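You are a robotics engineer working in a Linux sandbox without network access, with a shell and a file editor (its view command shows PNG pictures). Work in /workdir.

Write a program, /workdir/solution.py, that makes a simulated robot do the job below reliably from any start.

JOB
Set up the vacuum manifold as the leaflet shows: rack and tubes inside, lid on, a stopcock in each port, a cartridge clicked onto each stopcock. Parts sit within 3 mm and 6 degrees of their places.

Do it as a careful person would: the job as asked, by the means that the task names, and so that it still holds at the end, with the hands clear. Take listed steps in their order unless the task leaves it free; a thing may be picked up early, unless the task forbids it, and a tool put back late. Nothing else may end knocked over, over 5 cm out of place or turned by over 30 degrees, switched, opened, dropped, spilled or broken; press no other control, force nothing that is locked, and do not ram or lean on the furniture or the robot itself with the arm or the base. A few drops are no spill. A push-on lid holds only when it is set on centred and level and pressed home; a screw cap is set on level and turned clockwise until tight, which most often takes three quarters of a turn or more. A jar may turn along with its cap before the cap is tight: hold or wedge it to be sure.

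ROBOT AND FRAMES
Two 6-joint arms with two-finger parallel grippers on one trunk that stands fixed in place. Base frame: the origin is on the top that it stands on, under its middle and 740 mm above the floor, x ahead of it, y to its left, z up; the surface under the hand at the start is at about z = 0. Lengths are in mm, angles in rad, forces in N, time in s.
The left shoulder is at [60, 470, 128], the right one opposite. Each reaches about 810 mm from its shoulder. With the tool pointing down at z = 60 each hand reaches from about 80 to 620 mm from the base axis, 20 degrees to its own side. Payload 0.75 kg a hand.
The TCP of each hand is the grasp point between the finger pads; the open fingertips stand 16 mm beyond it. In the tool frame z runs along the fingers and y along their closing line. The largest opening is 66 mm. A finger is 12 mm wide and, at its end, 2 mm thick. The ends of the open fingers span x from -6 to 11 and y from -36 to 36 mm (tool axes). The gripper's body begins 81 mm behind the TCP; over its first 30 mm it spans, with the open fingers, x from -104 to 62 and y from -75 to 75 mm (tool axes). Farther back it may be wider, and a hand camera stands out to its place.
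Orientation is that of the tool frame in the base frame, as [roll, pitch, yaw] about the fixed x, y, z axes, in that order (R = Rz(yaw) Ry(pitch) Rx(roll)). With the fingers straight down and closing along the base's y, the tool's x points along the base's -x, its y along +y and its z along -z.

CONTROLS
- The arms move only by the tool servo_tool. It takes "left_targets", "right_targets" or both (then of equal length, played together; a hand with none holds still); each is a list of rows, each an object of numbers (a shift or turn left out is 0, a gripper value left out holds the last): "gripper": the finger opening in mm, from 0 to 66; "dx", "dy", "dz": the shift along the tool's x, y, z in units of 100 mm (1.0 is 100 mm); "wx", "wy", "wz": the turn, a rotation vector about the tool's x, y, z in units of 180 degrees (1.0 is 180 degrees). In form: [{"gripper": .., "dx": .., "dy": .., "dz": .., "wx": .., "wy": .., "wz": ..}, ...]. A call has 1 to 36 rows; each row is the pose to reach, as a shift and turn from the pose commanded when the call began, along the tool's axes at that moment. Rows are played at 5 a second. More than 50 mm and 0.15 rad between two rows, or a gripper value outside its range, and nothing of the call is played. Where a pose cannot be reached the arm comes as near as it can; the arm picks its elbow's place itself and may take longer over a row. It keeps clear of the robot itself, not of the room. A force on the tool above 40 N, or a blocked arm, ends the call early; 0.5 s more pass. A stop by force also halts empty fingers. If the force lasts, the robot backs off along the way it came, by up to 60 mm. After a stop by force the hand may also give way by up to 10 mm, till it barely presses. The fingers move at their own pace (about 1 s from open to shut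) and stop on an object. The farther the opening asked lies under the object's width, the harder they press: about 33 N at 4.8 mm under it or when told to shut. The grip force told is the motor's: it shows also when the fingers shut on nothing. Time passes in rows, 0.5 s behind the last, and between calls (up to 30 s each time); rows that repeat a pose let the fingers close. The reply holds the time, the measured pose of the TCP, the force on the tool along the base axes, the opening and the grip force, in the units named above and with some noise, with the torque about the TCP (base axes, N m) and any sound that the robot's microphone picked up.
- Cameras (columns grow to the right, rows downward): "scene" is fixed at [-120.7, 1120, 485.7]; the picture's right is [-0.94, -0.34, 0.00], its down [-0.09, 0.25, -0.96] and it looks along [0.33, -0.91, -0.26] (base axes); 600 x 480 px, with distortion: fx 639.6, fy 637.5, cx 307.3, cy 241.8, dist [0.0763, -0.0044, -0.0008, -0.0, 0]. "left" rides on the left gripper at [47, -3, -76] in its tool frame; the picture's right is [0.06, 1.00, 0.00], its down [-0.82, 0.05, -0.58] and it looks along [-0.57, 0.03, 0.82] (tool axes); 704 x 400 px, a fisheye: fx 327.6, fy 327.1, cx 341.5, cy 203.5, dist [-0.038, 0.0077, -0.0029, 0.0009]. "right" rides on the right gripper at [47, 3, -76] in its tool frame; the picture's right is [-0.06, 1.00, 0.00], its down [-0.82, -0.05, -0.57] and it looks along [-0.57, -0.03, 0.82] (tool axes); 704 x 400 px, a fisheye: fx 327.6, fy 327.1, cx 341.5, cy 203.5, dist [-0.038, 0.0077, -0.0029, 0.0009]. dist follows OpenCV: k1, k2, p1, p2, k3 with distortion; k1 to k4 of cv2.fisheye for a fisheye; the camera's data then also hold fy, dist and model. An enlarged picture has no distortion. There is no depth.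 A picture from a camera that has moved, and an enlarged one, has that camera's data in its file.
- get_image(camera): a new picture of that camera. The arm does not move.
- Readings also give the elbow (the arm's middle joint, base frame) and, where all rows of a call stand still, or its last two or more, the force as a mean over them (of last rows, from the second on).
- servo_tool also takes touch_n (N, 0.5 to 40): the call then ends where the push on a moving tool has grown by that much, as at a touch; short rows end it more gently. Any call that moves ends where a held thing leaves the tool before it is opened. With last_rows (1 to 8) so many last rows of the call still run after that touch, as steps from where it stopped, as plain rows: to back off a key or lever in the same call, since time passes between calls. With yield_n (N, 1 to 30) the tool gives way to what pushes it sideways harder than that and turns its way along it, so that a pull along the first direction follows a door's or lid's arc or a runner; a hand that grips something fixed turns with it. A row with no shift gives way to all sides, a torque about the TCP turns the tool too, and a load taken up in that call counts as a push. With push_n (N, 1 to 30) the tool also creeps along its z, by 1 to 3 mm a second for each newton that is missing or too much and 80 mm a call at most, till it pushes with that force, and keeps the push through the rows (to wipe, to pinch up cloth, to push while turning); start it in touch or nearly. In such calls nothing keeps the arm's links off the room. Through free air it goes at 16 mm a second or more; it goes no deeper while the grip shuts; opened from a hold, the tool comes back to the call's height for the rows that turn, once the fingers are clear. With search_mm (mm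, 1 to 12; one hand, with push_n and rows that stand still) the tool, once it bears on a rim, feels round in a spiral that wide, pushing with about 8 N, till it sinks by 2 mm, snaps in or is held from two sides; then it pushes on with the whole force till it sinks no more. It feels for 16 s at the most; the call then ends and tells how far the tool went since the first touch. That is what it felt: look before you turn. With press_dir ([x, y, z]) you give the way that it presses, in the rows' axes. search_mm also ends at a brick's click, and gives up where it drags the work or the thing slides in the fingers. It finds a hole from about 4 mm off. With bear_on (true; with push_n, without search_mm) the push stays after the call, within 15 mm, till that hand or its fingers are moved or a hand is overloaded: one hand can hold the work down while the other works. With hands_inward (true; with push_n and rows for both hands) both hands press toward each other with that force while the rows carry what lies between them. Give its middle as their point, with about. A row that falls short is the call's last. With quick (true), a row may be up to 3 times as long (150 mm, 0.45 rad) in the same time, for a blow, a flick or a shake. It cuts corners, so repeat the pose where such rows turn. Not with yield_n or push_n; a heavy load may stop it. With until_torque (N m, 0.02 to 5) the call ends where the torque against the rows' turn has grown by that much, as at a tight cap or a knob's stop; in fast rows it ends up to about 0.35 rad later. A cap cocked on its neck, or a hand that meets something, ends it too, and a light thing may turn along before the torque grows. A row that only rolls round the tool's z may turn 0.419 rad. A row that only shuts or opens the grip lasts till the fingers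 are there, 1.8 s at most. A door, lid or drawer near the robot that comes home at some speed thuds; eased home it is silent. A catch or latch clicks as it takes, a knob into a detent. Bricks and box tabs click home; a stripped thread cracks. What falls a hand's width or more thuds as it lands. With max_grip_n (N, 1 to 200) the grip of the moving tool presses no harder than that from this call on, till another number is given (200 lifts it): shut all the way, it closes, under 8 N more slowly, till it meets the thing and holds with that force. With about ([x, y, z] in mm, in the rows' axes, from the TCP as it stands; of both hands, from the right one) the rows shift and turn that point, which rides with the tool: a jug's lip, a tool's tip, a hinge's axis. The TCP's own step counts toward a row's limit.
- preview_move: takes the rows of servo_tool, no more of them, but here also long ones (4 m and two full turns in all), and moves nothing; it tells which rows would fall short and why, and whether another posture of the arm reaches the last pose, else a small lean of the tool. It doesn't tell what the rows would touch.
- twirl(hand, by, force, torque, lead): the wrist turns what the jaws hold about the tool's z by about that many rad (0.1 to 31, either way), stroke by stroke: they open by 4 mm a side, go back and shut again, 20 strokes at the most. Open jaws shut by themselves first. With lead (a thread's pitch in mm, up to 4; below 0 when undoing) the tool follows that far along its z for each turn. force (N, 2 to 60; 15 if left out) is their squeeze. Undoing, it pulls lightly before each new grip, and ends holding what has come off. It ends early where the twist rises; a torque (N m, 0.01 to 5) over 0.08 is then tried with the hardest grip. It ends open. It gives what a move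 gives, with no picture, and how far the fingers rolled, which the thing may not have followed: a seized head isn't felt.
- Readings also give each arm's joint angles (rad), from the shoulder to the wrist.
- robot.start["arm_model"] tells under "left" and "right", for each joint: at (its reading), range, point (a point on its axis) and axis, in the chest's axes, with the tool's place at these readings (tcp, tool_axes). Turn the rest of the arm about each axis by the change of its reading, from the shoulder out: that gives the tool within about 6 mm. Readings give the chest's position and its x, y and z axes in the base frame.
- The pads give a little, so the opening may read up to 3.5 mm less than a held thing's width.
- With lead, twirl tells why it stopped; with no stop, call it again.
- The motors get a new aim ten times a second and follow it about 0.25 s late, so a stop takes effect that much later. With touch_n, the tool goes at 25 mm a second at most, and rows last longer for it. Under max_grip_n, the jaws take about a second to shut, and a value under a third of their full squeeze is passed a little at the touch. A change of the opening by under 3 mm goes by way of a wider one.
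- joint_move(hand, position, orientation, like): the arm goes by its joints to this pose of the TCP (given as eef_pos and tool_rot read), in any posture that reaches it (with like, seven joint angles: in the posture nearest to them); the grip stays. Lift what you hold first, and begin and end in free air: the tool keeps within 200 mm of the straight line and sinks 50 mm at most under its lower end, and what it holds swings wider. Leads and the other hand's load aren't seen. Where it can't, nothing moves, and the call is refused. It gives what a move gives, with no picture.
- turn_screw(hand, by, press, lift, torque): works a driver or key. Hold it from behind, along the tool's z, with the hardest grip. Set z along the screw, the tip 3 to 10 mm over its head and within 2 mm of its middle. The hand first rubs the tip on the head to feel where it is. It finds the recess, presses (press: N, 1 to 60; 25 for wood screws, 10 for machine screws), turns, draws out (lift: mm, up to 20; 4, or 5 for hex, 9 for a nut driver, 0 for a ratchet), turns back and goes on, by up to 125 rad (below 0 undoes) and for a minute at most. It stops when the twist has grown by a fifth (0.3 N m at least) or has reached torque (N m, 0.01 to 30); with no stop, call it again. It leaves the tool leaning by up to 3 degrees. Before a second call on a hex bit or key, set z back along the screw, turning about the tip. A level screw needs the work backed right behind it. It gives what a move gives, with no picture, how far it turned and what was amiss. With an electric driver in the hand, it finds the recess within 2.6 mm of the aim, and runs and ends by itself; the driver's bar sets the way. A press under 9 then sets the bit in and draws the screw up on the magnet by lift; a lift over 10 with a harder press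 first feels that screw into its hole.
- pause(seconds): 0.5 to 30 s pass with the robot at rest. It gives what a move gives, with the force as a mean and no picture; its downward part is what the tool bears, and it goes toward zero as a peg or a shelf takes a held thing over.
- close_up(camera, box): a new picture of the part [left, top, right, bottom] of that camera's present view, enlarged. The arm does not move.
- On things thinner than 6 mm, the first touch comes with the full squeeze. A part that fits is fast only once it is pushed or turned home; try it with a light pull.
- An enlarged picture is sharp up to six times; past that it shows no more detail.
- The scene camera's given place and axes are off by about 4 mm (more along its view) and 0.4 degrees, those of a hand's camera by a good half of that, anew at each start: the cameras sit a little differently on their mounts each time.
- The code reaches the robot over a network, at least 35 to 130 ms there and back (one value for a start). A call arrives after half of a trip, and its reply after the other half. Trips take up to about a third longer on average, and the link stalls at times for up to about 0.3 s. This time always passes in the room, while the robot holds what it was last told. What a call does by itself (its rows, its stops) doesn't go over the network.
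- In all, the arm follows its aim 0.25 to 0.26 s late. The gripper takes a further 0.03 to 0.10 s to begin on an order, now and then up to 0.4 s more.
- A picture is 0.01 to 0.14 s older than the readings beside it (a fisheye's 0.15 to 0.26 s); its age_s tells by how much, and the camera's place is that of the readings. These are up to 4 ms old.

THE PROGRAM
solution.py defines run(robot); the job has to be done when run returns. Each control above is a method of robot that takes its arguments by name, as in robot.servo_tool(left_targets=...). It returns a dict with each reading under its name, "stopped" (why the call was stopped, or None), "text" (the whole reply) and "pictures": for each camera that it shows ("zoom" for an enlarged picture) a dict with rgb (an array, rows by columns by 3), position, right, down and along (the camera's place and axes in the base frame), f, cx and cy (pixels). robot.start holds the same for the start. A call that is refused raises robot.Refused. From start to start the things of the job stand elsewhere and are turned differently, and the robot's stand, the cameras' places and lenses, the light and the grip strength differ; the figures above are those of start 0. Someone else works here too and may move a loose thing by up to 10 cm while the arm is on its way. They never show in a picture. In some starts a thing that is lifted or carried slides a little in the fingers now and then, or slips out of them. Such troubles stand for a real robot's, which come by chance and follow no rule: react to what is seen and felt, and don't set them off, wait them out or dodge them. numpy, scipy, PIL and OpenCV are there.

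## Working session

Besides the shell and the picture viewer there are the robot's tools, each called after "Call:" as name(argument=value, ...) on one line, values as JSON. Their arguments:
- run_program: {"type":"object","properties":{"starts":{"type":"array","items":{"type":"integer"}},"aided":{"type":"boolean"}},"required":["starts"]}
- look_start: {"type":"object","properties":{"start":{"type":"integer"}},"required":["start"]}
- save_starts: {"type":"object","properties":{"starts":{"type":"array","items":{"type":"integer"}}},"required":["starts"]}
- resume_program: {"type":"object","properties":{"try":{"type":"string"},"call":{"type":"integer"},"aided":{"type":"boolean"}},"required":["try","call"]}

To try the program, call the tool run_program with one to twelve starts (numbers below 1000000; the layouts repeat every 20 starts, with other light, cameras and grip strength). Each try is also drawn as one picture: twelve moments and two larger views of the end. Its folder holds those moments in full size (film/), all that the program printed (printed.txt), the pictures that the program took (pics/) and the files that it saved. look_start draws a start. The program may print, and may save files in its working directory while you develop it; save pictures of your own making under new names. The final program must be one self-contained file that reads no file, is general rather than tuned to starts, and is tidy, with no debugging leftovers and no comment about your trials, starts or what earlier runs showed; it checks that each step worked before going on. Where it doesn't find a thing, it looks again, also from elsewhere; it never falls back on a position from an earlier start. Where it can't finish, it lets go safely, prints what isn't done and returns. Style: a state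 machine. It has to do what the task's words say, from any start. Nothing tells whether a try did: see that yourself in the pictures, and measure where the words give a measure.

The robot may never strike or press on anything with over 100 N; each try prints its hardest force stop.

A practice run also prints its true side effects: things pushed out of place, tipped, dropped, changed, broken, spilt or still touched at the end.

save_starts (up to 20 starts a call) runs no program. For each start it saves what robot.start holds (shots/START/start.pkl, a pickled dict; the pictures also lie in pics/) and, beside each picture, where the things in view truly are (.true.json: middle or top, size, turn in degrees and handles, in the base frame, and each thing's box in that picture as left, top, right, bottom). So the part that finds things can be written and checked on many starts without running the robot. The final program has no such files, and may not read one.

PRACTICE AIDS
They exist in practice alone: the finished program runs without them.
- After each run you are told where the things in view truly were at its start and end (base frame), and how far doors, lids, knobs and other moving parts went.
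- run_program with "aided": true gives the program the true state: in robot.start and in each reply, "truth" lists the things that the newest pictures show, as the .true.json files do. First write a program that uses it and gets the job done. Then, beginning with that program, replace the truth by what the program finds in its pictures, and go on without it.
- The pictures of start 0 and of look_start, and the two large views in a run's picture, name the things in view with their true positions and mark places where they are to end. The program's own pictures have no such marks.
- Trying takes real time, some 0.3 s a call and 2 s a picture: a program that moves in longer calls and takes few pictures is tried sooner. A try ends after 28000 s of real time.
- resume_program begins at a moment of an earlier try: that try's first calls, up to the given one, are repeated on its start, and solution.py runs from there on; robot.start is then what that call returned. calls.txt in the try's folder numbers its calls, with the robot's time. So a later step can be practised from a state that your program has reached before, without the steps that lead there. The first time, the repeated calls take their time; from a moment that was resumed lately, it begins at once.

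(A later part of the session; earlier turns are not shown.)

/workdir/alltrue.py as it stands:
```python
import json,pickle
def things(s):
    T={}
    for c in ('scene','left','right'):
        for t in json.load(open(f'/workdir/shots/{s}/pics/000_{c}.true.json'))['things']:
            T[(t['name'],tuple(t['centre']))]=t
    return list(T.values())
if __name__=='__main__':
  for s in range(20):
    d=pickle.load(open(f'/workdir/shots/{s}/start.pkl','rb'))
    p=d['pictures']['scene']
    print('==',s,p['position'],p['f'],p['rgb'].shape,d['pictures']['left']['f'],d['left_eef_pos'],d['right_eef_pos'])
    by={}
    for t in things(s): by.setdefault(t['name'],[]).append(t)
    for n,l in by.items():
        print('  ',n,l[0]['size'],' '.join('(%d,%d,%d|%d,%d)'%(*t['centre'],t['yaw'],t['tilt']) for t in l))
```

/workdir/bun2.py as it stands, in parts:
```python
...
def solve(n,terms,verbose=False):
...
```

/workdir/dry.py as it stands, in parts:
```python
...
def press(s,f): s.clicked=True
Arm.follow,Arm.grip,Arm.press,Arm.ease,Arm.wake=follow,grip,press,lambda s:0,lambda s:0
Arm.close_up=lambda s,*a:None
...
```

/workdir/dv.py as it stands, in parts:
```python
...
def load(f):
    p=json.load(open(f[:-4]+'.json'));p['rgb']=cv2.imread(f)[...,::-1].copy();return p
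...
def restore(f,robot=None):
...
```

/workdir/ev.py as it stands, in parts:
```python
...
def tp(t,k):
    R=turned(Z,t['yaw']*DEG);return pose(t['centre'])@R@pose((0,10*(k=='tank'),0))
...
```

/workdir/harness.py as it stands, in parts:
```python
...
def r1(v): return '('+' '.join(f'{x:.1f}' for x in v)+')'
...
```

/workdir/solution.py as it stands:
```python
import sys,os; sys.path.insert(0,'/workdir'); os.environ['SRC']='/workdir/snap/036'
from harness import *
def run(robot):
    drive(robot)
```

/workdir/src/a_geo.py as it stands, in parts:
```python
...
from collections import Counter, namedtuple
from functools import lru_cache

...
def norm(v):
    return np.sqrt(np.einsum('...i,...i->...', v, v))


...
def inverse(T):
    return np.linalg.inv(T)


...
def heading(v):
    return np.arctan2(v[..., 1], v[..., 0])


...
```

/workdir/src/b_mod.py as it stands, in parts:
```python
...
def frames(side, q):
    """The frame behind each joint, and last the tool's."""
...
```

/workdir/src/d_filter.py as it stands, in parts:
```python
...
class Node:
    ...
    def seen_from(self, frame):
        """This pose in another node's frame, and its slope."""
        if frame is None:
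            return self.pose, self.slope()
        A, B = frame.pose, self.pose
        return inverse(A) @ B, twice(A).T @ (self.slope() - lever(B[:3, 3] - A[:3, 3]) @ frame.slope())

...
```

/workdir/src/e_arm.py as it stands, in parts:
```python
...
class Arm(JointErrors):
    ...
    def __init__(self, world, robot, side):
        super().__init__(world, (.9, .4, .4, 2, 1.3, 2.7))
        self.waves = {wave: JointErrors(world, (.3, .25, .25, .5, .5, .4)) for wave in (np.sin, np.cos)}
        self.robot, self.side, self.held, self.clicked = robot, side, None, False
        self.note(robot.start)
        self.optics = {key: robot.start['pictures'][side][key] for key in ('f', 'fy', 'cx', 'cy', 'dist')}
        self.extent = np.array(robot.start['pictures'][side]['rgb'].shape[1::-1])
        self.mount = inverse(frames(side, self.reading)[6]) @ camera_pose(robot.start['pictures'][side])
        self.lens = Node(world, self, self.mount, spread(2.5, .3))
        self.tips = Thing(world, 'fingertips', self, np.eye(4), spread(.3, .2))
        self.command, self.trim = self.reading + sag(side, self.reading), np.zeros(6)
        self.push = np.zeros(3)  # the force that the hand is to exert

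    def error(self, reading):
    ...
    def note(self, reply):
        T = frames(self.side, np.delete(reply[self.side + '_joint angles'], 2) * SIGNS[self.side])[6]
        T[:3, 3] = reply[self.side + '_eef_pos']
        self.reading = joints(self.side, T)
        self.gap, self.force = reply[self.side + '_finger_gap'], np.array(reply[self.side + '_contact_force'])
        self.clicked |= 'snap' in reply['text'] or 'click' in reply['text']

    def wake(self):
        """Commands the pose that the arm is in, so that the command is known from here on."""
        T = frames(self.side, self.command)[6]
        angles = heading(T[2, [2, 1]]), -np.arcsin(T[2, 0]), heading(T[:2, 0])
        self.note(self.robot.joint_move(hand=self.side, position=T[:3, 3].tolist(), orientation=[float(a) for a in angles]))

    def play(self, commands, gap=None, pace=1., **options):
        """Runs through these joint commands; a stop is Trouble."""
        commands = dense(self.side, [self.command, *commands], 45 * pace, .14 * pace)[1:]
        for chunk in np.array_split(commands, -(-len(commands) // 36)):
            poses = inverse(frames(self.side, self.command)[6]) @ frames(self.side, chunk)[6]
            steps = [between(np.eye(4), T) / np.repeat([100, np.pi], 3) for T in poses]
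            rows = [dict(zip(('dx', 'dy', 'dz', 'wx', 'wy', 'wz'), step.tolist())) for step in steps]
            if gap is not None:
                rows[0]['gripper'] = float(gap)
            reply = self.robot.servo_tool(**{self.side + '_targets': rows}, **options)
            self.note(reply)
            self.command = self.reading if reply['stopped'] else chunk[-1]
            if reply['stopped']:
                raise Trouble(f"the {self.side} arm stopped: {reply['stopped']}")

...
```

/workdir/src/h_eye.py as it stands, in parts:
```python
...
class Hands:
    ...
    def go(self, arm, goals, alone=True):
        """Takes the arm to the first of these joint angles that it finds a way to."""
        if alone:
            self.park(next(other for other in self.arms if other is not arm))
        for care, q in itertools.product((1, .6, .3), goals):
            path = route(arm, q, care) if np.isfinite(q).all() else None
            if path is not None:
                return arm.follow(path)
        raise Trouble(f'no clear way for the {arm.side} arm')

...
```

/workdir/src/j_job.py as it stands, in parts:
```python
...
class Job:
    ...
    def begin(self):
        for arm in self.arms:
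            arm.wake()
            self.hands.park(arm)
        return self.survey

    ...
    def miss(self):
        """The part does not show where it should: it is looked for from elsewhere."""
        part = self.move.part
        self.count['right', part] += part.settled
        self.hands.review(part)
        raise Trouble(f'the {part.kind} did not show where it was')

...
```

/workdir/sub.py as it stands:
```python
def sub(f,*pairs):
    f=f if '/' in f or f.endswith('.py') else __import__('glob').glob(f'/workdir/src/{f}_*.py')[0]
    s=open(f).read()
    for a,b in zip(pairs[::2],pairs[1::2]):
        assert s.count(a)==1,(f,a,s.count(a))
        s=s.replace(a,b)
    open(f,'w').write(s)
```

View /workdir/v/a.png

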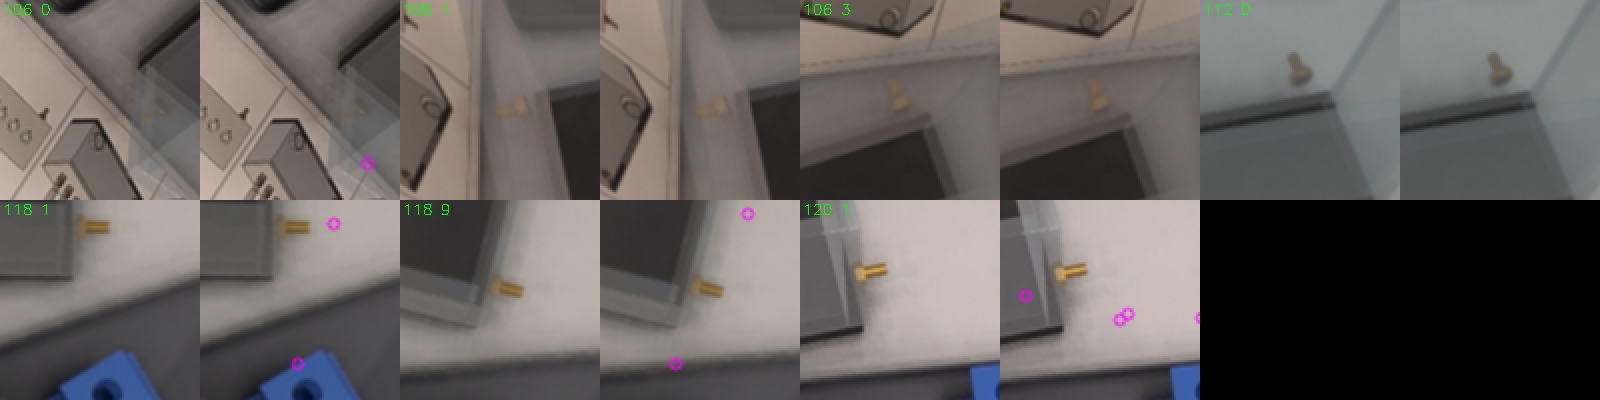

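```bash
cd /workdir && cat > q2.py <<'E'
import pickle,numpy as np,collections
np.set_printoptions(precision=1,suppress=True,linewidth=200)
out=pickle.load(open('v/miss.pkl','rb'))
for run in sorted({r for r,_,_ in out}):
  for side in ('right','left'):
    R=[(p,c) for r,p,c in out if r==run and c[0] in('grasp','carry','insert','check') and c[7]==side];o=''
    for j in (1,2,3,4):
        E=np.array([(c[1]+c[3])[j] for p,c in R])*1e3;D=np.array([c[6][j] for p,c in R])*1e3;W=np.array([np.sign((c[2]-p[2])[j]) for p,c in R])
        A=np.c_[D/10,W,1+0*W];x=np.linalg.solve(A.T@A+.5*np.eye(3),A.T@E);o+=f' | j{j} sag {D.mean():.0f}±{D.std():.0f} k{x} rms {np.sqrt((E**2).mean()):.1f}>{(E-A@x).std():.1f}'
    if side=='right' or '132' in run:print(run[-3:],side[0],len(R),o)
R=[(p,c) for r,p,c in out if r=='runs/036_start132' and c[0] in('grasp',) and c[7]=='right']
for p,c in R: print(c[5][:4],np.round(c[2],2),(c[1]+c[3])*1e3,c[6]*1e3,np.sign(c[2]-p[2]))
E
python q2.py
```

```text
116 r 44  | j1 sag -18±5 k[ 0.5 -0.2 -2. ] rms 4.4>3.4 | j2 sag -9±1 k[0.5 0.5 3. ] rms 5.5>4.7 | j3 sag -1±4 k[-0.1 -1.8  1.3] rms 3.8>3.0 | j4 sag 1±1 k[ 4.3  0.8 -0.6] rms 2.8>2.5
117 r 82  | j1 sag -17±4 k[-4.1  0.7 -6.1] rms 5.3>4.8 | j2 sag -9±1 k[13.   0.2  9.3] rms 9.2>8.4 | j3 sag 0±3 k[-3.3 -1.1  0.5] rms 3.6>3.3 | j4 sag 0±1 k[-0.7  0.7  1.5] rms 5.1>4.7
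118 r 26  | j1 sag -18±5 k[0.9 3.4 4.6] rms 9.6>8.2 | j2 sag -10±1 k[-1.6 -3.1  0.7] rms 9.3>8.4 | j3 sag 0±2 k[-2.3 -1.6 -1. ] rms 3.7>2.8 | j4 sag 0±1 k[ 8.3 -0.9 -1.8] rms 5.7>5.1
119 r 49  | j1 sag -19±5 k[-0.6 -0.3  0.7] rms 4.4>4.0 | j2 sag -10±1 k[ 4.2 -1.5  0.8] rms 7.1>6.0 | j3 sag -0±3 k[-0.1 -1.2  0.3] rms 2.4>2.0 | j4 sag -0±1 k[-3.8 -0.7  1.5] rms 4.4>4.0
120 r 42  | j1 sag -19±4 k[-2.2 -0.3 -2.7] rms 3.1>2.5 | j2 sag -10±1 k[ 4.8 -0.2  2.4] rms 4.7>4.0 | j3 sag -1±3 k[ 0.9 -1.2  0.8] rms 2.5>2.0 | j4 sag 0±1 k[-0.4  0.1 -0.8] rms 3.3>3.2
121 r 47  | j1 sag -19±5 k[ 2.9 -0.6  3.3] rms 5.2>4.3 | j2 sag -10±1 k[-4.5 -0.2  0.1] rms 8.5>7.2 | j3 sag -1±3 k[ 1.7 -1.2 -0.5] rms 2.5>2.1 | j4 sag 0±1 k[ 4.9  0.  -2.6] rms 5.2>4.5
122 r 53  | j1 sag -17±5 k[-0.6 -0.1 -0.4] rms 4.3>4.3 | j2 sag -10±1 k[-4.5 -0.3 -5.9] rms 7.4>7.2 | j3 sag 1±3 k[-1.  -1.4 -0.4] rms 3.0>2.6 | j4 sag 0±1 k[ 2.  -0.4  0.6] rms 4.2>4.1
123 r 42  | j1 sag -20±3 k[-0.6 -0.4 -1.7] rms 2.9>2.8 | j2 sag -10±1 k[ 4.9 -1.1  5.7] rms 4.9>4.5 | j3 sag -0±4 k[ 0.5 -1.4 -0.3] rms 2.8>2.3 | j4 sag 0±1 k[-1.1  0.5 -1.2] rms 3.4>3.2
124 r 80  | j1 sag -19±4 k[2.  0.4 2.5] rms 5.2>4.9 | j2 sag -9±1 k[-3.7 -0.9 -1.2] rms 8.8>8.3 | j3 sag 1±3 k[ 0.7 -1.2  0.3] rms 3.6>3.3 | j4 sag -0±1 k[ 4.9 -0.2 -0.7] rms 5.4>5.2
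125 r 41  | j1 sag -16±6 k[1.2 0.1 0.9] rms 3.3>3.0 | j2 sag -10±1 k[-1.9 -0.8 -1.2] rms 5.1>5.0 | j3 sag -0±3 k[ 0.7 -1.1 -0.1] rms 2.3>2.0 | j4 sag 0±1 k[-0.6  0.2 -0.6] rms 4.1>4.0
126 r 82  | j1 sag -20±5 k[-2.   0.3 -3.6] rms 3.8>3.6 | j2 sag -10±1 k[9.5 0.8 7.6] rms 8.4>7.9 | j3 sag 1±4 k[ 0.1 -1.5 -0. ] rms 3.1>2.8 | j4 sag -1±2 k[-9.2 -0.2 -1.1] rms 5.9>5.6
127 r 78  | j1 sag -17±4 k[-1.   0.5 -2.9] rms 3.5>3.2 | j2 sag -9±1 k[ 2.5 -0.4  4.3] rms 5.2>4.8 | j3 sag -0±3 k[-2.1 -1.1 -1.6] rms 3.5>3.0 | j4 sag 0±1 k[-8.1  0.2 -0.7] rms 3.9>3.6
128 r 52  | j1 sag -20±4 k[-0.8 -0.2 -0.7] rms 3.9>3.8 | j2 sag -10±1 k[ 7.2 -1.8  5.1] rms 7.5>6.8 | j3 sag 0±4 k[ 0.2 -0.9 -0.1] rms 2.8>2.7 | j4 sag 1±1 k[-0.5 -0.6  0.5] rms 5.1>5.0
129 r 60  | j1 sag -16±5 k[ 0.1  0.1 -0.4] rms 2.8>2.8 | j2 sag -9±1 k[-0.8  0.2 -0.4] rms 4.1>4.1 | j3 sag -1±2 k[-0.6 -1.7  0.3] rms 4.8>4.4 | j4 sag 0±2 k[ 4.1  0.  -0. ] rms 2.8>2.7
132 r 70  | j1 sag -18±5 k[-7.1  1.2 -3.4] rms 13.4>8.5 | j2 sag -10±1 k[ 4.3 -0.1 -0.1] rms 7.3>5.9 | j3 sag -0±3 k[-9.8 -1.6  9.2] rms 16.2>12.5 | j4 sag 0±1 k[17.7 -0.3  2.2] rms 8.1>7.1
132 l 34  | j1 sag -19±5 k[-1.   1.5 -2.6] rms 3.0>2.4 | j2 sag -10±1 k[ 0.  -0.4  0.7] rms 5.9>5.9 | j3 sag 1±2 k[-1.2 -1.2  1.5] rms 3.6>3.0 | j4 sag -0±1 k[-0.6  1.3 -1.5] rms 4.6>4.2
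138 r 54  | j1 sag -17±5 k[0.6 0.8 0. ] rms 4.1>3.9 | j2 sag -9±1 k[-4.5  0.9 -1.7] rms 5.7>5.0 | j3 sag 1±3 k[ 0.3 -0.8  0.7] rms 2.4>2.1 | j4 sag 0±1 k[ 3.6  0.9 -1.1] rms 3.7>3.4
rack [ 1.1  0.5  1.2 -0.   1.4  0.8] [-0.6 -2.3 -0.2  0.2  0.1  4. ] [  0.  -20.7 -10.3  -0.9  -0.5   0. ] [-1.  1.  1.  1. -1.  1.]
lid [ 0.8 -0.1  2.3 -0.2  1.1  2.4] [-2.5  1.9 -2.3  1.1  1.3  2. ] [ 0.  -9.3 -7.9 -1.8  1.3  0. ] [-1.  1.  1. -1. -1.  1.]
stop [-0.4  0.2  2.1  0.2  1.5  0.1] [ 5.3  0.9 -0.5  3.5  0.5 -0.1] [  0.  -13.3  -6.3   0.9   2.7   0. ] [ 1. -1.  1.  1. -1. -1.]
stop [-0.1  0.5  1.3 -0.   1.2 -1.9] [ 1.5  1.6 -3.4 -3.8 -3.7 -0.6] [  0.  -20.9  -9.7   0.6   0.1   0. ] [ 1.  1.  1.  1. -1.  1.]
stop [ 0.3  0.5  1.5 -0.   1.2 -1.4] [ 1.4  1.  -0.7 -1.   0.6  0.2] [  0.  -19.6  -9.6   0.7  -0.2   0. ] [ 1.  1.  1.  1. -1.  1.]
stop [ 1.3 -0.2  2.4  0.1  1.1 -2.6] [-5.  -3.9 -0.9 -0.6 -0.3  0.4] [ 0.  -7.5 -7.9  1.2  1.4  0. ] [ 1.  1.  1.  1. -1. -1.]
stop [ 0.8  0.4  1.6 -0.   1.2  2.4] [  4.    8.  -13.8   1.5  11.8   4.9] [  0.  -18.6  -9.3  -0.9   0.3   0. ] [ 1.  1.  1. -1. -1. -1.]
stop [ 0.2  0.1  2.  -0.   1.   2.3] [-0.1  3.9 -2.8  0.5  1.1  2.6] [  0.  -13.2  -8.7  -0.8   0.3   0. ] [-1.  1.  1.  1. -1. -1.]
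cart [-0.   0.8  0.9  0.3  1.2 -2.3] [ 3.6 -1.   3.2 -2.4 -4.7  4.6] [  0.  -24.5 -10.3   3.   -0.6   0. ] [ 1.  1. -1.  1. -1. -1.]
cart [ 0.8 -0.1  2.4 -0.6  0.7  2.6] [-12.   11.8  -4.6  29.1   3.3 -28. ] [ 0.  -8.8 -7.9 -2.7  0.2  0. ] [-1.  1.  1. -1. -1.  1.]
cart [ 0.5  0.8  1.  -0.2  1.7  2.3] [ -2.9  25.7 -10.4   9.4   9.2  -6.2] [  0.  -22.9  -9.3  -2.2   2.    0. ] [-1. -1.  1.  1. -1.  1.]
cart [ 0.7  0.3  1.9 -0.5  1.1  2.1] [ -4.3  18.4  -3.5  15.8   0.  -13.1] [  0.  -15.9  -8.3  -3.3   1.2   0. ] [-1.  1.  1. -1. -1.  1.]
cart [ 0.3  0.2  2.1  0.6  1.1 -2.2] [-2.3 19.8 -5.8 -0.8  9.3  2.7] [  0.  -13.3  -7.5   3.6   1.5   0. ] [ 1.  1.  1.  1. -1. -1.]
cart [ 0.8  0.7  1.1 -0.   1.3  2.2] [ -6.9  17.4  -4.   14.8   5.  -10.1] [  0.  -22.9  -9.9  -1.    0.1   0. ] [-1.  1.  1.  1. -1.  1.]
cart [ 0.8  0.7  1.1 -0.   1.3  2.2] [-5.8 18.6 -3.8 16.   9.2 -8.4] [  0.  -22.8  -9.9  -1.    0.1   0. ] [-1.  1.  1. -1. -1.  1.]
cart [ 0.8  0.7  1.1 -0.   1.3 -1. ] [ -6.6  15.9   2.1  16.   -2.4 -11.5] [  0.  -22.8 -10.1   0.6  -0.5   0. ] [ 1.  1.  1. -1. -1.  1.]
cart [ 0.8  0.7  1.2 -0.   1.3  2.2] [-3.9 14.8  0.4 17.2  7.9 -7.3] [  0.  -22.4  -9.8  -1.    0.1   0. ] [-1.  1.  1. -1. -1.  1.]
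cart [ 0.8  0.7  1.1 -0.   1.3 -0.9] [-4.3 10.6 11.1 15.4  3.  -6.8] [  0.  -23.3 -10.1   0.6  -0.6   0. ] [ 1.  1.  1. -1. -1. -1.]
cart [ 1.3  0.1  2.2  0.2  0.8 -2.2] [ -8.7   1.1   2.9  35.1  10.6 -30.4] [  0.  -12.5  -8.1   1.8  -0.    0. ] [ 1.  1.  1.  1. -1. -1.]
cart [ 0.4  1.   0.7 -0.9  1.3 -1.6] [-1.4 17.4  8.4 10.9 -3.1 -2.6] [  0.  -25.7 -10.2  -5.2   0.1   0. ] [-1.  1. -1. -1. -1. -1.]
cart [ 0.4  0.9  1.  -0.9  1.1 -1.3] [-4.5 21.4  2.5 10.4 -3.9 -4.4] [  0.  -24.6 -10.   -4.8   0.1   0. ] [-1.  1. -1. -1. -1. -1.]
cart [ 0.4  1.   0.7 -0.9  1.3 -1.6] [-2.1 20.3  2.9 12.5  0.5 -5.7] [  0.  -25.7 -10.2  -5.1   0.1   0. ] [-1.  1.  1. -1. -1.  1.]
cart [ 0.2  0.8  0.9 -0.3  1.1  1.3] [-3.6 28.5 -9.   5.4  3.9 -5.2] [  0.  -24.7 -10.5  -2.9  -1.3   0. ] [-1.  1.  1. -1. -1.  1.]
cart [ 0.1  0.8  1.   0.1  1.  -2.1] [ 0.6 26.1 -9.  -2.6  6.1 -0.3] [  0.  -24.  -10.4   1.6  -1.3   0. ] [ 1.  1. -1.  1. -1. -1.]
cart [ 0.4  1.   0.8 -0.9  1.3  1.6] [ -4.4  22.7  -9.3  14.    0.3 -10.6] [  0.  -25.6 -10.2  -6.4   0.3   0. ] [-1.  1.  1. -1. -1.  1.]
cart [ 0.4  1.   0.7 -0.9  1.3  1.6] [-1.8 28.  -3.2 10.5  1.7 -3.3] [  0.  -25.7 -10.2  -6.4   0.1   0. ] [-1.  1.  1. -1. -1.  1.]
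```

```bash
cd /workdir && cat ev.py | head -40; python - <<'E'
import pickle,glob
f=sorted(glob.glob('runs/036_start126/st/t*.pkl'))[120];print(pickle.load(open(f,'rb'))[:2])
E
```

```text
"estimate against truth, through a run: rack in tank"
from harness import *
def tp(t,k):
    R=turned(Z,t['yaw']*DEG);return pose(t['centre'])@R@pose((0,10*(k=='tank'),0))
def trace(run,i0=0,i1=999,step=1):
    last={}
    for i in range(i0,i1):
        f=f'runs/{run}/st/t{i:03d}.pkl';g=f'runs/{run}/st/p{i+1:03d}.pkl'
        if not os.path.exists(g): break
        if os.path.exists(f):
            for t in pickle.load(open(f,'rb')): last[t['name']]=t
        if i%step: continue
        job=restore(g)[0];w=job.world;tank,rack=w.the('tank'),w.the('rack')
        if not tank or 'vacuum tank' not in last: continue
        T=tp(last['vacuum tank'],'tank');o=f'{i} tank err {r1((inverse(T)@tank.pose)[:3,3]+(0,0,61))} {(heading((inverse(T)@tank.pose)[:3,0]))/DEG:.1f}'
        if rack and rack.seat:
            M,S=rack.expected(tank);o+=f' rack est {r1(M[:3,3]-(0,0,14.5))} sd {r1(np.sqrt(np.diag(S))[:3])} true {r1((inverse(T)@tp(last["collection rack"],"rack"))[:2,3])}'
        print(o)
if __name__=='__main__': trace(sys.argv[1],*map(int,sys.argv[2:]))
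[{'name': 'vacuum tank', 'centre': [484.0, -46.0, 61.0], 'size': [224.0, 112.0, 121.0], 'yaw': 101.0, 'tilt': 0, 'foot_top_z': [0.0, 121.0]}, {'name': 'collection rack', 'centre': [476.0, -49.0, 63.0], 'size': [198.0, 66.0, 96.0], 'yaw': 101.0, 'tilt': 0, 'foot_top_z': [15.0, 111.0]}]
```

```bash
cd /workdir && OMP_NUM_THREADS=1 python ev.py 036_start126 105 140 1; cat > q.py <<'E'
from ev import *
for run in sorted(glob.glob('runs/036_*')+glob.glob('runs/034_*')+glob.glob('runs/033_*')):
    last={}
    for f in sorted(glob.glob(run+'/st/t*.pkl')):
        for t in pickle.load(open(f,'rb')): last[t['name']]=t
    w=restore(run+'/st/end.pkl').world;T=tp(last['vacuum tank'],'tank');M=inverse(T)@tp(last['collection rack'],'rack');L=inverse(T)@tp(last['manifold lid'],'lid')
    r=w.the('rack');print(run[5:],'true',r1(M[:2,3]),f'{norm(M[:2,3]):.1f}',f'{(heading(M[:3,0])/DEG+90)%180-90:.0f}deg','est',r1(r.seen_from(w.the('tank'))[0][:2,3]),'lid',r1(L[:2,3]))
E
OMP_NUM_THREADS=1 python q.py
```

```text
105 tank err (-2.5 -3.6 -0.1) -0.5 rack est (-0.7 -2.3 0.2) sd (0.3 0.2 0.2) true (-0.6 -2.7)
106 tank err (-2.6 -3.6 -0.1) -0.5 rack est (-0.7 -2.3 0.2) sd (0.3 0.2 0.2) true (-0.6 -2.7)
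107 tank err (-2.6 -3.6 -0.1) -0.5 rack est (-0.7 -2.3 0.2) sd (0.3 0.2 0.2) true (-0.6 -2.7)
108 tank err (-2.6 -3.6 -0.1) -0.4 rack est (-0.7 -2.4 0.2) sd (0.3 0.2 0.1) true (-0.6 -2.7)
109 tank err (-2.6 -3.5 -0.1) -0.4 rack est (-0.6 -2.4 0.2) sd (0.7 0.7 0.2) true (-0.6 -2.7)
110 tank err (-2.5 -3.5 -0.1) -0.4 rack est (-1.4 -2.6 0.2) sd (0.4 0.2 0.1) true (-1.6 -2.6)
111 tank err (-2.6 -3.4 -0.1) -0.4 rack est (-1.4 -2.7 0.3) sd (0.3 0.2 0.1) true (-1.6 -2.6)
112 tank err (-2.7 -3.3 -0.1) -0.4 rack est (-1.1 -2.8 0.3) sd (0.4 0.3 0.2) true (-1.6 -2.6)
113 tank err (-2.7 -3.3 -0.1) -0.4 rack est (-1.2 -2.6 0.3) sd (0.3 0.3 0.2) true (-1.6 -2.6)
114 tank err (-2.8 -3.2 -0.1) -0.4 rack est (-1.3 -2.5 0.3) sd (0.3 0.2 0.2) true (-1.6 -2.6)
115 tank err (-2.8 -3.2 -0.1) -0.4 rack est (-0.5 -5.3 0.3) sd (1.5 0.9 1.3) true (-1.6 -2.6)
116 tank err (-2.8 -3.2 -0.1) -0.4 rack est (-0.9 -1.8 0.8) sd (0.6 0.3 0.4) true (-1.0 -4.7)
117 tank err (-2.8 -3.2 -0.1) -0.4 rack est (-0.8 -0.1 1.2) sd (0.8 0.2 0.4) true (-0.8 -3.7)
118 tank err (-2.8 -3.2 -0.1) -0.4 rack est (-0.2 -1.1 1.0) sd (0.6 0.2 0.3) true (-2.4 -1.4)
119 tank err (-2.8 -3.2 -0.1) -0.4 rack est (-0.1 -1.6 1.1) sd (1.2 1.0 1.0) true (-1.4 -1.6)
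120 tank err (-2.8 -3.2 -0.1) -0.4 rack est (-0.1 -0.9 0.0) sd (0.5 0.2 0.1) true (-1.4 -1.6)
121 tank err (-2.8 -3.2 -0.1) -0.4 rack est (-0.5 -1.1 0.0) sd (0.3 0.2 0.1) true (-1.4 -1.6)
122 tank err (-2.8 -3.2 -0.1) -0.4 rack est (-0.7 -1.1 0.0) sd (0.3 0.2 0.1) true (-1.4 -1.6)
123 tank err (-3.0 -3.1 -0.0) -0.4 rack est (-0.7 -1.0 0.0) sd (0.3 0.2 0.1) true (-1.4 -1.6)
124 tank err (-3.0 -3.1 -0.0) -0.4 rack est (-0.7 -1.0 0.0) sd (0.3 0.2 0.1) true (-1.4 -1.6)
125 tank err (-3.0 -3.1 -0.0) -0.4 rack est (-0.7 -1.0 0.0) sd (0.3 0.2 0.1) true (-1.4 -1.6)
126 tank err (-2.6 -5.5 -0.0) -0.2 rack est (-0.3 -3.1 0.0) sd (1.0 1.0 0.1) true (-1.4 -1.6)
127 tank err (-2.6 -5.5 -0.0) -0.2 rack est (-0.3 -3.1 0.0) sd (1.0 1.0 0.1) true (-1.4 -1.6)
128 tank err (-2.6 -5.5 -0.0) -0.2 rack est (-0.3 -3.1 0.0) sd (1.0 1.0 0.1) true (-1.4 -1.6)
129 tank err (-2.6 -5.5 -0.0) -0.2 rack est (-0.3 -3.1 0.0) sd (1.0 1.0 0.1) true (-1.4 -1.6)
130 tank err (-2.6 -5.5 -0.0) -0.2 rack est (-0.3 -3.1 0.0) sd (1.0 1.0 0.1) true (-1.4 -1.6)
131 tank err (-2.6 -5.5 -0.0) -0.2 rack est (-0.3 -3.1 0.0) sd (1.0 1.0 0.1) true (-1.4 -1.6)
132 tank err (-3.3 -4.1 -0.1) -0.0 rack est (-0.7 -2.9 0.0) sd (1.0 1.0 0.1) true (-1.4 -1.6)
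133 tank err (-3.3 -3.9 -0.1) 0.0 rack est (-0.6 -2.8 0.0) sd (1.0 1.0 0.1) true (-1.4 -1.6)
134 tank err (-3.3 -3.9 -0.1) 0.0 rack est (-0.6 -2.8 0.0) sd (1.0 1.0 0.1) true (-1.4 -1.6)
135 tank err (-3.3 -3.9 -0.1) 0.0 rack est (-0.6 -2.8 0.0) sd (1.0 1.0 0.1) true (-1.4 -1.6)
136 tank err (-3.4 -3.9 -0.1) 0.0 rack est (-0.7 -2.9 0.0) sd (1.0 1.0 0.1) true (-1.4 -1.6)
137 tank err (-3.4 -4.0 -0.1) 0.0 rack est (-0.7 -2.9 0.0) sd (1.0 1.0 0.1) true (-1.4 -1.6)
138 tank err (-3.4 -4.0 -0.1) 0.0 rack est (-0.7 -2.9 0.0) sd (1.0 1.0 0.1) true (-1.4 -1.6)
139 tank err (-3.4 -4.0 -0.1) 0.0 rack est (-0.7 -2.9 0.0) sd (1.0 1.0 0.1) true (-1.4 -1.6)
033_start106 true (3.5 -2.5) 4.3 0deg est (2.8 -2.2) lid (-0.1 0.2)
033_start109 true (-0.7 1.2) 1.4 0deg est (-0.9 1.0) lid (-1.1 0.2)
033_start110 true (-1.0 0.0) 1.0 0deg est (-1.1 -0.7) lid (0.0 0.0)
033_start111 true (-1.0 -1.0) 1.4 0deg est (0.3 -0.9) lid (1.0 1.0)
033_start112 true (-0.4 -0.5) 0.7 0deg est (-1.0 -10.7) lid (0.6 -0.8)
033_start113 true (0.3 0.0) 0.3 0deg est (1.0 0.1) lid (0.2 1.0)
033_start114 true (-0.5 0.2) 0.5 0deg est (-0.5 1.4) lid (-0.5 0.2)
033_start115 true (0.7 -0.0) 0.7 0deg est (1.1 0.1) lid (-0.3 0.0)
034_start116 true (-1.6 0.2) 1.6 0deg est (-1.5 0.3) lid (0.3 -0.5)
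034_start117 true (-0.5 0.0) 0.5 1deg est (0.1 1.2) lid (0.5 -1.0)
034_start118 true (0.2 -1.5) 1.5 -1deg est (-0.3 -1.6) lid (-0.1 -0.5)
034_start119 true (0.5 0.4) 0.7 0deg est (0.1 0.9) lid (0.5 0.4)
034_start120 true (-0.5 -1.0) 1.1 0deg est (-0.1 -1.0) lid (0.5 -0.0)
034_start121 true (0.5 -1.0) 1.1 0deg est (-1.2 -0.7) lid (0.5 -1.0)
034_start122 true (0.1 0.0) 0.1 0deg est (0.1 -0.2) lid (1.0 -0.1)
034_start123 true (1.0 0.0) 1.0 0deg est (0.7 0.1) lid (1.0 -1.0)
036_start124 true (0.2 0.0) 0.2 -0deg est (0.4 0.1) lid (1.3 0.9)
036_start125 true (1.2 -1.0) 1.5 0deg est (1.1 -0.2) lid (0.2 -0.0)
036_start126 true (-1.4 -1.6) 2.1 0deg est (-0.7 -2.9) lid (-0.1 0.2)
036_start127 true (-0.3 -0.6) 0.7 -1deg est (-0.3 -1.2) lid (0.2 0.3)
036_start128 true (-0.9 -0.8) 1.2 0deg est (-0.8 -0.9) lid (-0.9 -0.8)
036_start129 true (-1.1 0.2) 1.1 0deg est (-0.7 0.6) lid (-0.6 -1.1)
036_start132 true (-0.4 -0.5) 0.7 0deg est (0.0 -0.4) lid (0.6 -0.8)
036_start138 true (-0.4 0.4) 0.6 -1deg est (-0.3 0.3) lid (0.5 0.8)
```

```bash
cd /workdir && python - <<'E'
from sub import sub
sub('e','''    def wake(self):
        """Commands the pose that the arm is in, so that the command is known from here on."""
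        T = frames(self.side, self.command)[6]
        angles = heading(T[2, [2, 1]]), -np.arcsin(T[2, 0]), heading(T[:2, 0])
        self.note(self.robot.joint_move(hand=self.side, position=T[:3, 3].tolist(), orientation=[float(a) for a in angles]))
''','''    def guess(self):
        """Rows count from the last command; at first, and after a stop, that is known only by where the arm hangs."""
        self.command, self.guessed = self.reading + sag(self.side, self.reading), True

    def affirm(self):
        """Gives a guessed command outright, so that it is known from here on."""
        if self.guessed:
            T = frames(self.side, self.command)[6]
            angles = np.array([heading(T[2, [2, 1]]), -np.arcsin(T[2, 0]), heading(T[:2, 0])])
            with suppress(self.robot.Refused):
                self.note(self.robot.joint_move(
                    hand=self.side, position=T[:3, 3].tolist(), orientation=angles.tolist(), like=self.angles))
                self.guessed = False
''','''        self.command, self.trim = self.reading + sag(side, self.reading), np.zeros(6)
        self.push = np.zeros(3)  # the force that the hand is to exert
''','''        self.trim, self.push = np.zeros(6), np.zeros(3)  # what is added to the commands; the force that the hand is to exert
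        self.guess()
''','''        T = frames(self.side, np.delete(reply[self.side + '_joint angles'], 2) * SIGNS[self.side])[6]
''','''        self.angles = [float(angle) for angle in reply[self.side + '_joint angles']]
        T = frames(self.side, np.delete(self.angles, 2) * SIGNS[self.side])[6]
''','''            self.command = self.reading if reply['stopped'] else chunk[-1]
            if reply['stopped']:
''','''            self.command = chunk[-1]
            if reply['stopped']:
                self.guess()
''','''        self.gap, self.force = reply[self.side + '_finger_gap'], np.array(reply[self.side + '_contact_force'])
''','''        self.gap = reply[self.side + '_finger_gap']
''')
sub('a','from functools','from contextlib import suppress\nfrom functools')
sub('h','''        for care, q in itertools''','''        arm.affirm()
        for care, q in itertools''')
sub('j','''            arm.wake()
''','')
sub('dry.py','Arm.wake=','Arm.affirm=')
E
grep -n "\.force" src/*.py harness.py; grep -v TEXT runs/036_start124/log.txt | cut -c1-165 | grep -B7 -A5 '!! the\|!! miss\|!! carry' | head -120
```

```text
c59 p25 136s close_in (-1.2 -0.1 25.6)(-0.1 -0.1 -0.1) gap 26.1 rack+7
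c61 p26 141s grasp (-1.1 0.1 0.4)(-0.1 -0.0 0.0) gap 15.2 
c63 p26 145s lift (-2.2 0.1 0.5)(-0.1 -0.2 -0.1) gap 15.2 rack*+8
c65 p27 156s carry (1.9 -1.1 122.3)(-0.5 -0.3 0.1) rack*+8 tank+8 rack*+8 tank+8 rack*-6(c0.5l0.3s2) tank+7
c71 p30 158s align (0.4 -1.1 114.7)(-0.2 0.1 -0.3) rack*-6(c0.5l0.2s2) tank+7
c73 p31 172s insert (-0.3 3.5 6.5)(0.8 0.1 -0.1) 
c76 p31 175s press (-1.3 3.1 6.8)(0.8 0.2 0.0) rack*-6(c0.5l0.3s2) cartr+7 tank+6
!! the rack did not go in
c79 p32 185s jammed 
c81 p32 187s align (-0.2 -2.1 115.0)(-0.2 -0.1 0.0) rack*-6(c0.5l0.3s2)
c83 p33 202s insert (-1.0 4.5 7.1)(0.9 0.2 -0.3) 
c86 p33 204s press (-1.2 2.9 7.2)(0.6 0.1 -0.2) rack*-6(c0.5l0.3s2) cartr+6 tank+6
!! the rack did not go in
c89 p34 214s jammed 
c91 p34 216s align (-0.5 -1.0 107.9)(-0.7 -0.1 -0.1) rack*+7 tank+7
c93 p35 231s insert (0.3 1.1 0.6)(0.2 0.0 -0.4) 
c96 p35 233s press (0.3 -0.4 0.4)(-0.1 -0.0 -0.2) rack*-6(c0.5l0.3s0) cartr+7 stopc-7(c0.4l0.7s1)
c99 p36 239s release (0.7 -1.2 1.1)(-0.4 -0.1 -0.3) 
--
c348 p112 714s close_in (-2.6 -0.6 25.5)(-0.1 -0.5 0.2) gap 22.3 stopc+9
c350 p113 719s grasp (2.1 -0.1 -0.2)(0.2 0.3 -0.0) gap 11.2 
c352 p113 723s lift (1.0 -0.0 -0.2)(-0.1 -0.1 -0.3) gap 11.2 stopc*+9
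c354 p114 726s carry (-1.4 3.6 28.7)(0.1 -0.1 0.5) stopc*+9 lid+9 stopc+8
c356 p115 728s align (-0.9 -0.6 19.8)(-0.2 0.1 0.0) stopc*+8 lid+9 stopc+8
c358 p116 735s insert (-0.2 0.2 0.2)(-0.0 -0.1 0.1) 
c360 p116 738s press (-0.4 -0.9 2.6)(-0.3 0.3 0.0) stopc*+8 stopc+8 lid+7
!! the stopcock did not go in
c363 p117 738s jammed 
c363 p117 741s align (1.3 2.2 18.1)(-0.0 0.1 0.0) stopc*+9 stopc-5(c0.4l0.2s6)
c365 p118 750s insert (0.1 0.3 2.9)(0.1 0.1 0.1) 
c369 p118 754s press (-0.2 -0.8 4.8)(-0.2 0.3 0.0) stopc*+8 stopc+8
!! the stopcock did not go in
c372 p119 754s jammed 
c372 p119 757s align (0.6 0.7 21.1)(0.1 -0.0 0.1) stopc*+8 lid+8 stopc+7
c374 p120 766s insert (0.4 0.6 4.2)(0.2 -0.2 0.1) 
c378 p120 770s press (0.4 0.3 -1.0)(-0.2 0.1 0.2) stopc*+8 stopc+7 lid+7
c381 p121 775s release (-0.6 0.0 -0.7)(-0.3 0.3 0.1) 
--
c384 p122 782s approach (-1.0 0.9 70.7)(0.2 0.1 -0.0) gap 22.6 stopc+8
c388 p123 785s close_in (0.3 -1.4 25.8)(0.2 -0.1 0.0) gap 22.6 stopc+8
c390 p124 790s grasp (-0.8 0.3 -0.3)(-0.4 -0.1 0.1) gap 10.3 
c392 p124 794s lift (-0.7 0.0 -0.8)(-0.2 0.4 0.6) gap 10.3 stopc*+8
c394 p125 802s carry (0.9 1.6 28.4)(0.3 -0.3 0.0) stopc*+8 lid+8 stopc+8
c396 p126 805s align (0.8 0.4 16.2)(-0.2 -0.1 -0.0) stopc*+8
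c398 p127 814s insert (2.9 1.6 11.2)(1.3 -1.1 -0.1) 
!! the stopcock did not go in
c402 p127 814s jammed 
c402 p127 816s align (1.1 0.1 24.1)(0.6 -0.3 -0.2) stopc*+8 lid+6
c404 p128 823s insert (-0.2 0.8 5.2)(0.4 -0.2 0.1) 
c406 p128 827s press (0.6 0.5 0.5)(0.1 -0.2 0.1) stopc*+8 lid+7
c409 p129 832s release (-0.8 -0.3 2.0)(-0.1 -0.1 0.0) 
--
c478 p151 978s close_in (-0.0 1.2 26.2)(-0.3 2.1 -0.5) gap 22.2 stopc+9
c480 p152 983s grasp (-0.9 0.0 -0.5)(0.0 -0.2 -0.1) gap 11.0 
c482 p152 987s lift (-1.4 -0.3 -0.5)(-0.6 -0.4 0.7) gap 11.0 stopc*+8
c484 p153 994s carry (-0.1 -0.3 18.1)(0.0 -0.0 0.1) stopc*+8
c486 p154 997s lay (-0.4 -0.5 3.2)(-0.3 0.1 -0.1) 
c487 p154 1002s release (0.5 -0.4 3.2)(-0.2 -0.1 -0.2) 
c489 p154 1002s check (0.5 -0.4 3.2)(-0.2 -0.1 -0.2) stopc-7(c0.2l0.2s3) stopc-6(c0.1l0.1s2)
!! miss: the stopcock did not show where it was
c491 p156 1006s miss stopc-7(c0.1l0.1s2)
c494 p157 1006s recover 
c494 p157 1006s search 
c494 p157 1006s choose 
c494 p157 1010s survey lid+9 tank+8 pT+7 tT+9
--
c582 p185 1204s approach (-2.5 1.7 70.5)(-0.5 -0.3 0.2) gap 22.7 stopc+8
c586 p186 1207s close_in (0.9 -1.0 24.9)(-3.0 1.5 -1.1) gap 22.7 stopc+8
c588 p187 1212s grasp (0.4 -0.0 0.5)(-0.2 -0.2 -0.2) gap 10.6 
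c590 p187 1216s lift (1.9 -0.2 -0.2)(-2.6 1.9 -1.7) gap 10.6 stopc*+8
c592 p188 1222s carry (1.6 -0.6 27.5)(-0.3 -0.4 0.3) stopc*+9 pT+9
c594 p189 1225s align (2.5 -0.6 19.9)(-0.4 -0.5 0.2) stopc*+9 pT+9
c596 p190 1234s insert (3.7 1.7 12.1)(1.5 -0.4 -0.7) 
!! the stopcock did not go in
c600 p190 1234s jammed 
c600 p190 1236s align (1.2 -1.2 18.9)(-0.2 -0.2 -0.1) stopc*+9 pT+9
c602 p191 1243s insert (0.2 0.7 2.4)(0.3 -0.0 0.1) 
c604 p191 1245s press (0.8 -0.2 0.3)(-0.2 -0.3 0.2) stopc*+9 pT+6
c607 p192 1250s release (-0.2 0.4 1.2)(-0.2 -0.1 0.4) 
--
c773 p241 1588s check (0.0 -0.0 0.0)(0.2 0.2 0.5) cartr+9 cartr+10 cartr+10 lid+7 stopc+7
c774 p242 1588s choose == cartridge at (498.9 -100.6 10.1) right cost 6.4 tilt 90 seat (124.5 -24.5 9.5) RELAY 
c774 p242 1598s approach (0.3 1.1 71.3)(-0.1 0.3 0.1) gap 22.8 cartr+8
c778 p243 1601s close_in (-1.7 1.1 26.6)(-0.0 -0.5 -0.0) gap 22.8 cartr+8
c780 p244 1606s grasp (0.4 -0.0 0.9)(-0.1 0.1 -0.4) gap 14.1 
c782 p244 1610s lift (0.3 -0.4 2.1)(-0.1 -0.5 -1.5) gap 14.1 cartr*+9
    STOP stopped in row 25 (right hand): the held thing left the tool; the commanded pose is now the measured one
!! carry: the right arm stopped: stopped in row 25 (right hand): the held thing left the tool; the commanded pose is now the measured one
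c784 p245 1616s carry (0.7 -0.1 20.3)(0.2 0.1 -0.2) 
c785 p245 1617s recover 
c786 p245 1622s dropped 
!! miss: the cartridge did not show where it was
c788 p245 1626s miss cartr-2(c0.0l0.0s2) tank+7
c791 p246 1626s recover 
c791 p246 1626s search 
c791 p246 1626s choose == cartridge at (124.4 -27.9 6.4) right cost 9.3 tilt 78 seat (0.0 0.0 28.7) 
c791 p246 1635s approach (5.3 2.6 78.8)(-0.8 1.1 0.1) gap 25.9 cartr+8
```

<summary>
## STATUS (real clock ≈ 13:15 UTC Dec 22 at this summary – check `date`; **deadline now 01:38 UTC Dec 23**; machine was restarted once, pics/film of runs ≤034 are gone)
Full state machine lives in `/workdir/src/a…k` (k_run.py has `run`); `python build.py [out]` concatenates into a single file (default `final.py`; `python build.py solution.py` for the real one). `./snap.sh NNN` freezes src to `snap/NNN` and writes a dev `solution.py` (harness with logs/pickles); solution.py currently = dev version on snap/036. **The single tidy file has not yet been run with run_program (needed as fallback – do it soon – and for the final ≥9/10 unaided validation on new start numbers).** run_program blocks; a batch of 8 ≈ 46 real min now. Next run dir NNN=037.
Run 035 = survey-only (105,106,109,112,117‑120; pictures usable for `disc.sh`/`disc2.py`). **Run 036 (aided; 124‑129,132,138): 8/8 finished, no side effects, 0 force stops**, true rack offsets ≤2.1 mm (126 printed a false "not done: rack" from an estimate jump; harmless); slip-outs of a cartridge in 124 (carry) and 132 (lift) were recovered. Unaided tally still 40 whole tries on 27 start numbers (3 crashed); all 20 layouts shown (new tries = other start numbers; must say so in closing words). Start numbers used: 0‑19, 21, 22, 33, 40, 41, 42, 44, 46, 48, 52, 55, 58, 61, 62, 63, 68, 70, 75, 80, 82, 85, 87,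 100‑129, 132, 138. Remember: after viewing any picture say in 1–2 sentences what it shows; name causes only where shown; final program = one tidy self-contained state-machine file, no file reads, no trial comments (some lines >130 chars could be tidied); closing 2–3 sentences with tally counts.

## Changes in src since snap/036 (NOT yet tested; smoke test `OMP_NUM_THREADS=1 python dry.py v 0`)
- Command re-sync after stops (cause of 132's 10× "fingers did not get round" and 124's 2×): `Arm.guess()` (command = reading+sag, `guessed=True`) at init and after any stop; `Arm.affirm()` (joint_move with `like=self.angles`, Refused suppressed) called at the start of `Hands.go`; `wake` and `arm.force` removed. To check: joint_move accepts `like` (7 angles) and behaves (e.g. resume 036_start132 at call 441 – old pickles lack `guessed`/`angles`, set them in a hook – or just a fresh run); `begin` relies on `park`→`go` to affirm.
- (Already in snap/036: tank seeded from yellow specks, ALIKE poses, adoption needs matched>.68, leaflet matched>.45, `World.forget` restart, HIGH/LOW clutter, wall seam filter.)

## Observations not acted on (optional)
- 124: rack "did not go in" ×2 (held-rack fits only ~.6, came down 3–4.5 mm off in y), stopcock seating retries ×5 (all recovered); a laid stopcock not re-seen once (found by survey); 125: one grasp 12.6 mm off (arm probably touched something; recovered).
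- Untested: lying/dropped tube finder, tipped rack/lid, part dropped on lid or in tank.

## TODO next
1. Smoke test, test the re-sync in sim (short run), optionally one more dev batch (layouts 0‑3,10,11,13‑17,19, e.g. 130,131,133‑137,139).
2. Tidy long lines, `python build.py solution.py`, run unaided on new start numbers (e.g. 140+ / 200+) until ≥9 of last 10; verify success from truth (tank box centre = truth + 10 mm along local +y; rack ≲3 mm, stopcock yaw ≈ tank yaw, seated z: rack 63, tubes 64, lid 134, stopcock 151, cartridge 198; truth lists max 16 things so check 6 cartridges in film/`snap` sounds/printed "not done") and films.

```bash
cd /workdir && ls && wc -l src/* && cat snap.sh && cat build.py
```

```text
__pycache__
alltrue.py
an1.py
an2.py
an3.py
an4.py
an5.py
an6.py
an7.py
an8.py
an9.py
build.py
bun.py
bun2.py
calib1.pkl
collect.py
dev_solution.py
disc.py
disc.sh
disc2.py
dry.py
dv.py
ev.py
final.py
gather.py
harness.py
hist.py
idsA.pkl
idsB.pkl
idsC.pkl
idsee.py
idset.py
idset2.py
idtest.py
inhand.py
lib.py
m1.py
m2.py
m3.py
m4.py
m5.py
meas.py
mont.py
orth.py
pics
q.py
q2.py
replay.py
runs
see.py
shots
slides.py
snap
snap.sh
solution.py
src
src_bak1
src_bak2
src_bak3
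start0
sub.py
t1.py
t10.py
t11.py
t12.py
t13.py
t14.py
t15.py
t16.py
t17.py
t18.py
t19.py
t2.py
t20.py
t21.py
t3.py
t4.py
t5.py
t6.py
t7.py
t8.py
t9.py
v
views.pkl
vis.py
wall.py
wall2.py
worlds
   223 src/a_geo.py
   125 src/b_mod.py
   166 src/c_vis.py
   136 src/d_filter.py
   184 src/e_arm.py
   366 src/f_world.py
    96 src/g_plan.py
   125 src/h_eye.py
   267 src/i_grasp.py
   371 src/j_job.py
     7 src/k_run.py
  2066 total
#!/bin/bash
# snap.sh NNN : freeze the sources and make the dev solution use them
rm -rf /workdir/snap/$1; mkdir -p /workdir/snap; cp -r /workdir/src /workdir/snap/$1
cat > /workdir/solution.py <<EOT
import sys,os; sys.path.insert(0,'/workdir'); os.environ['SRC']='/workdir/snap/$1'
from harness import *
def run(robot):
    drive(robot)
EOT
import glob,sys
open(sys.argv[1] if len(sys.argv)>1 else 'final.py','w').write(''.join(open(f).read() for f in sorted(glob.glob('/workdir/src/[a-y]_*.py'))))
```

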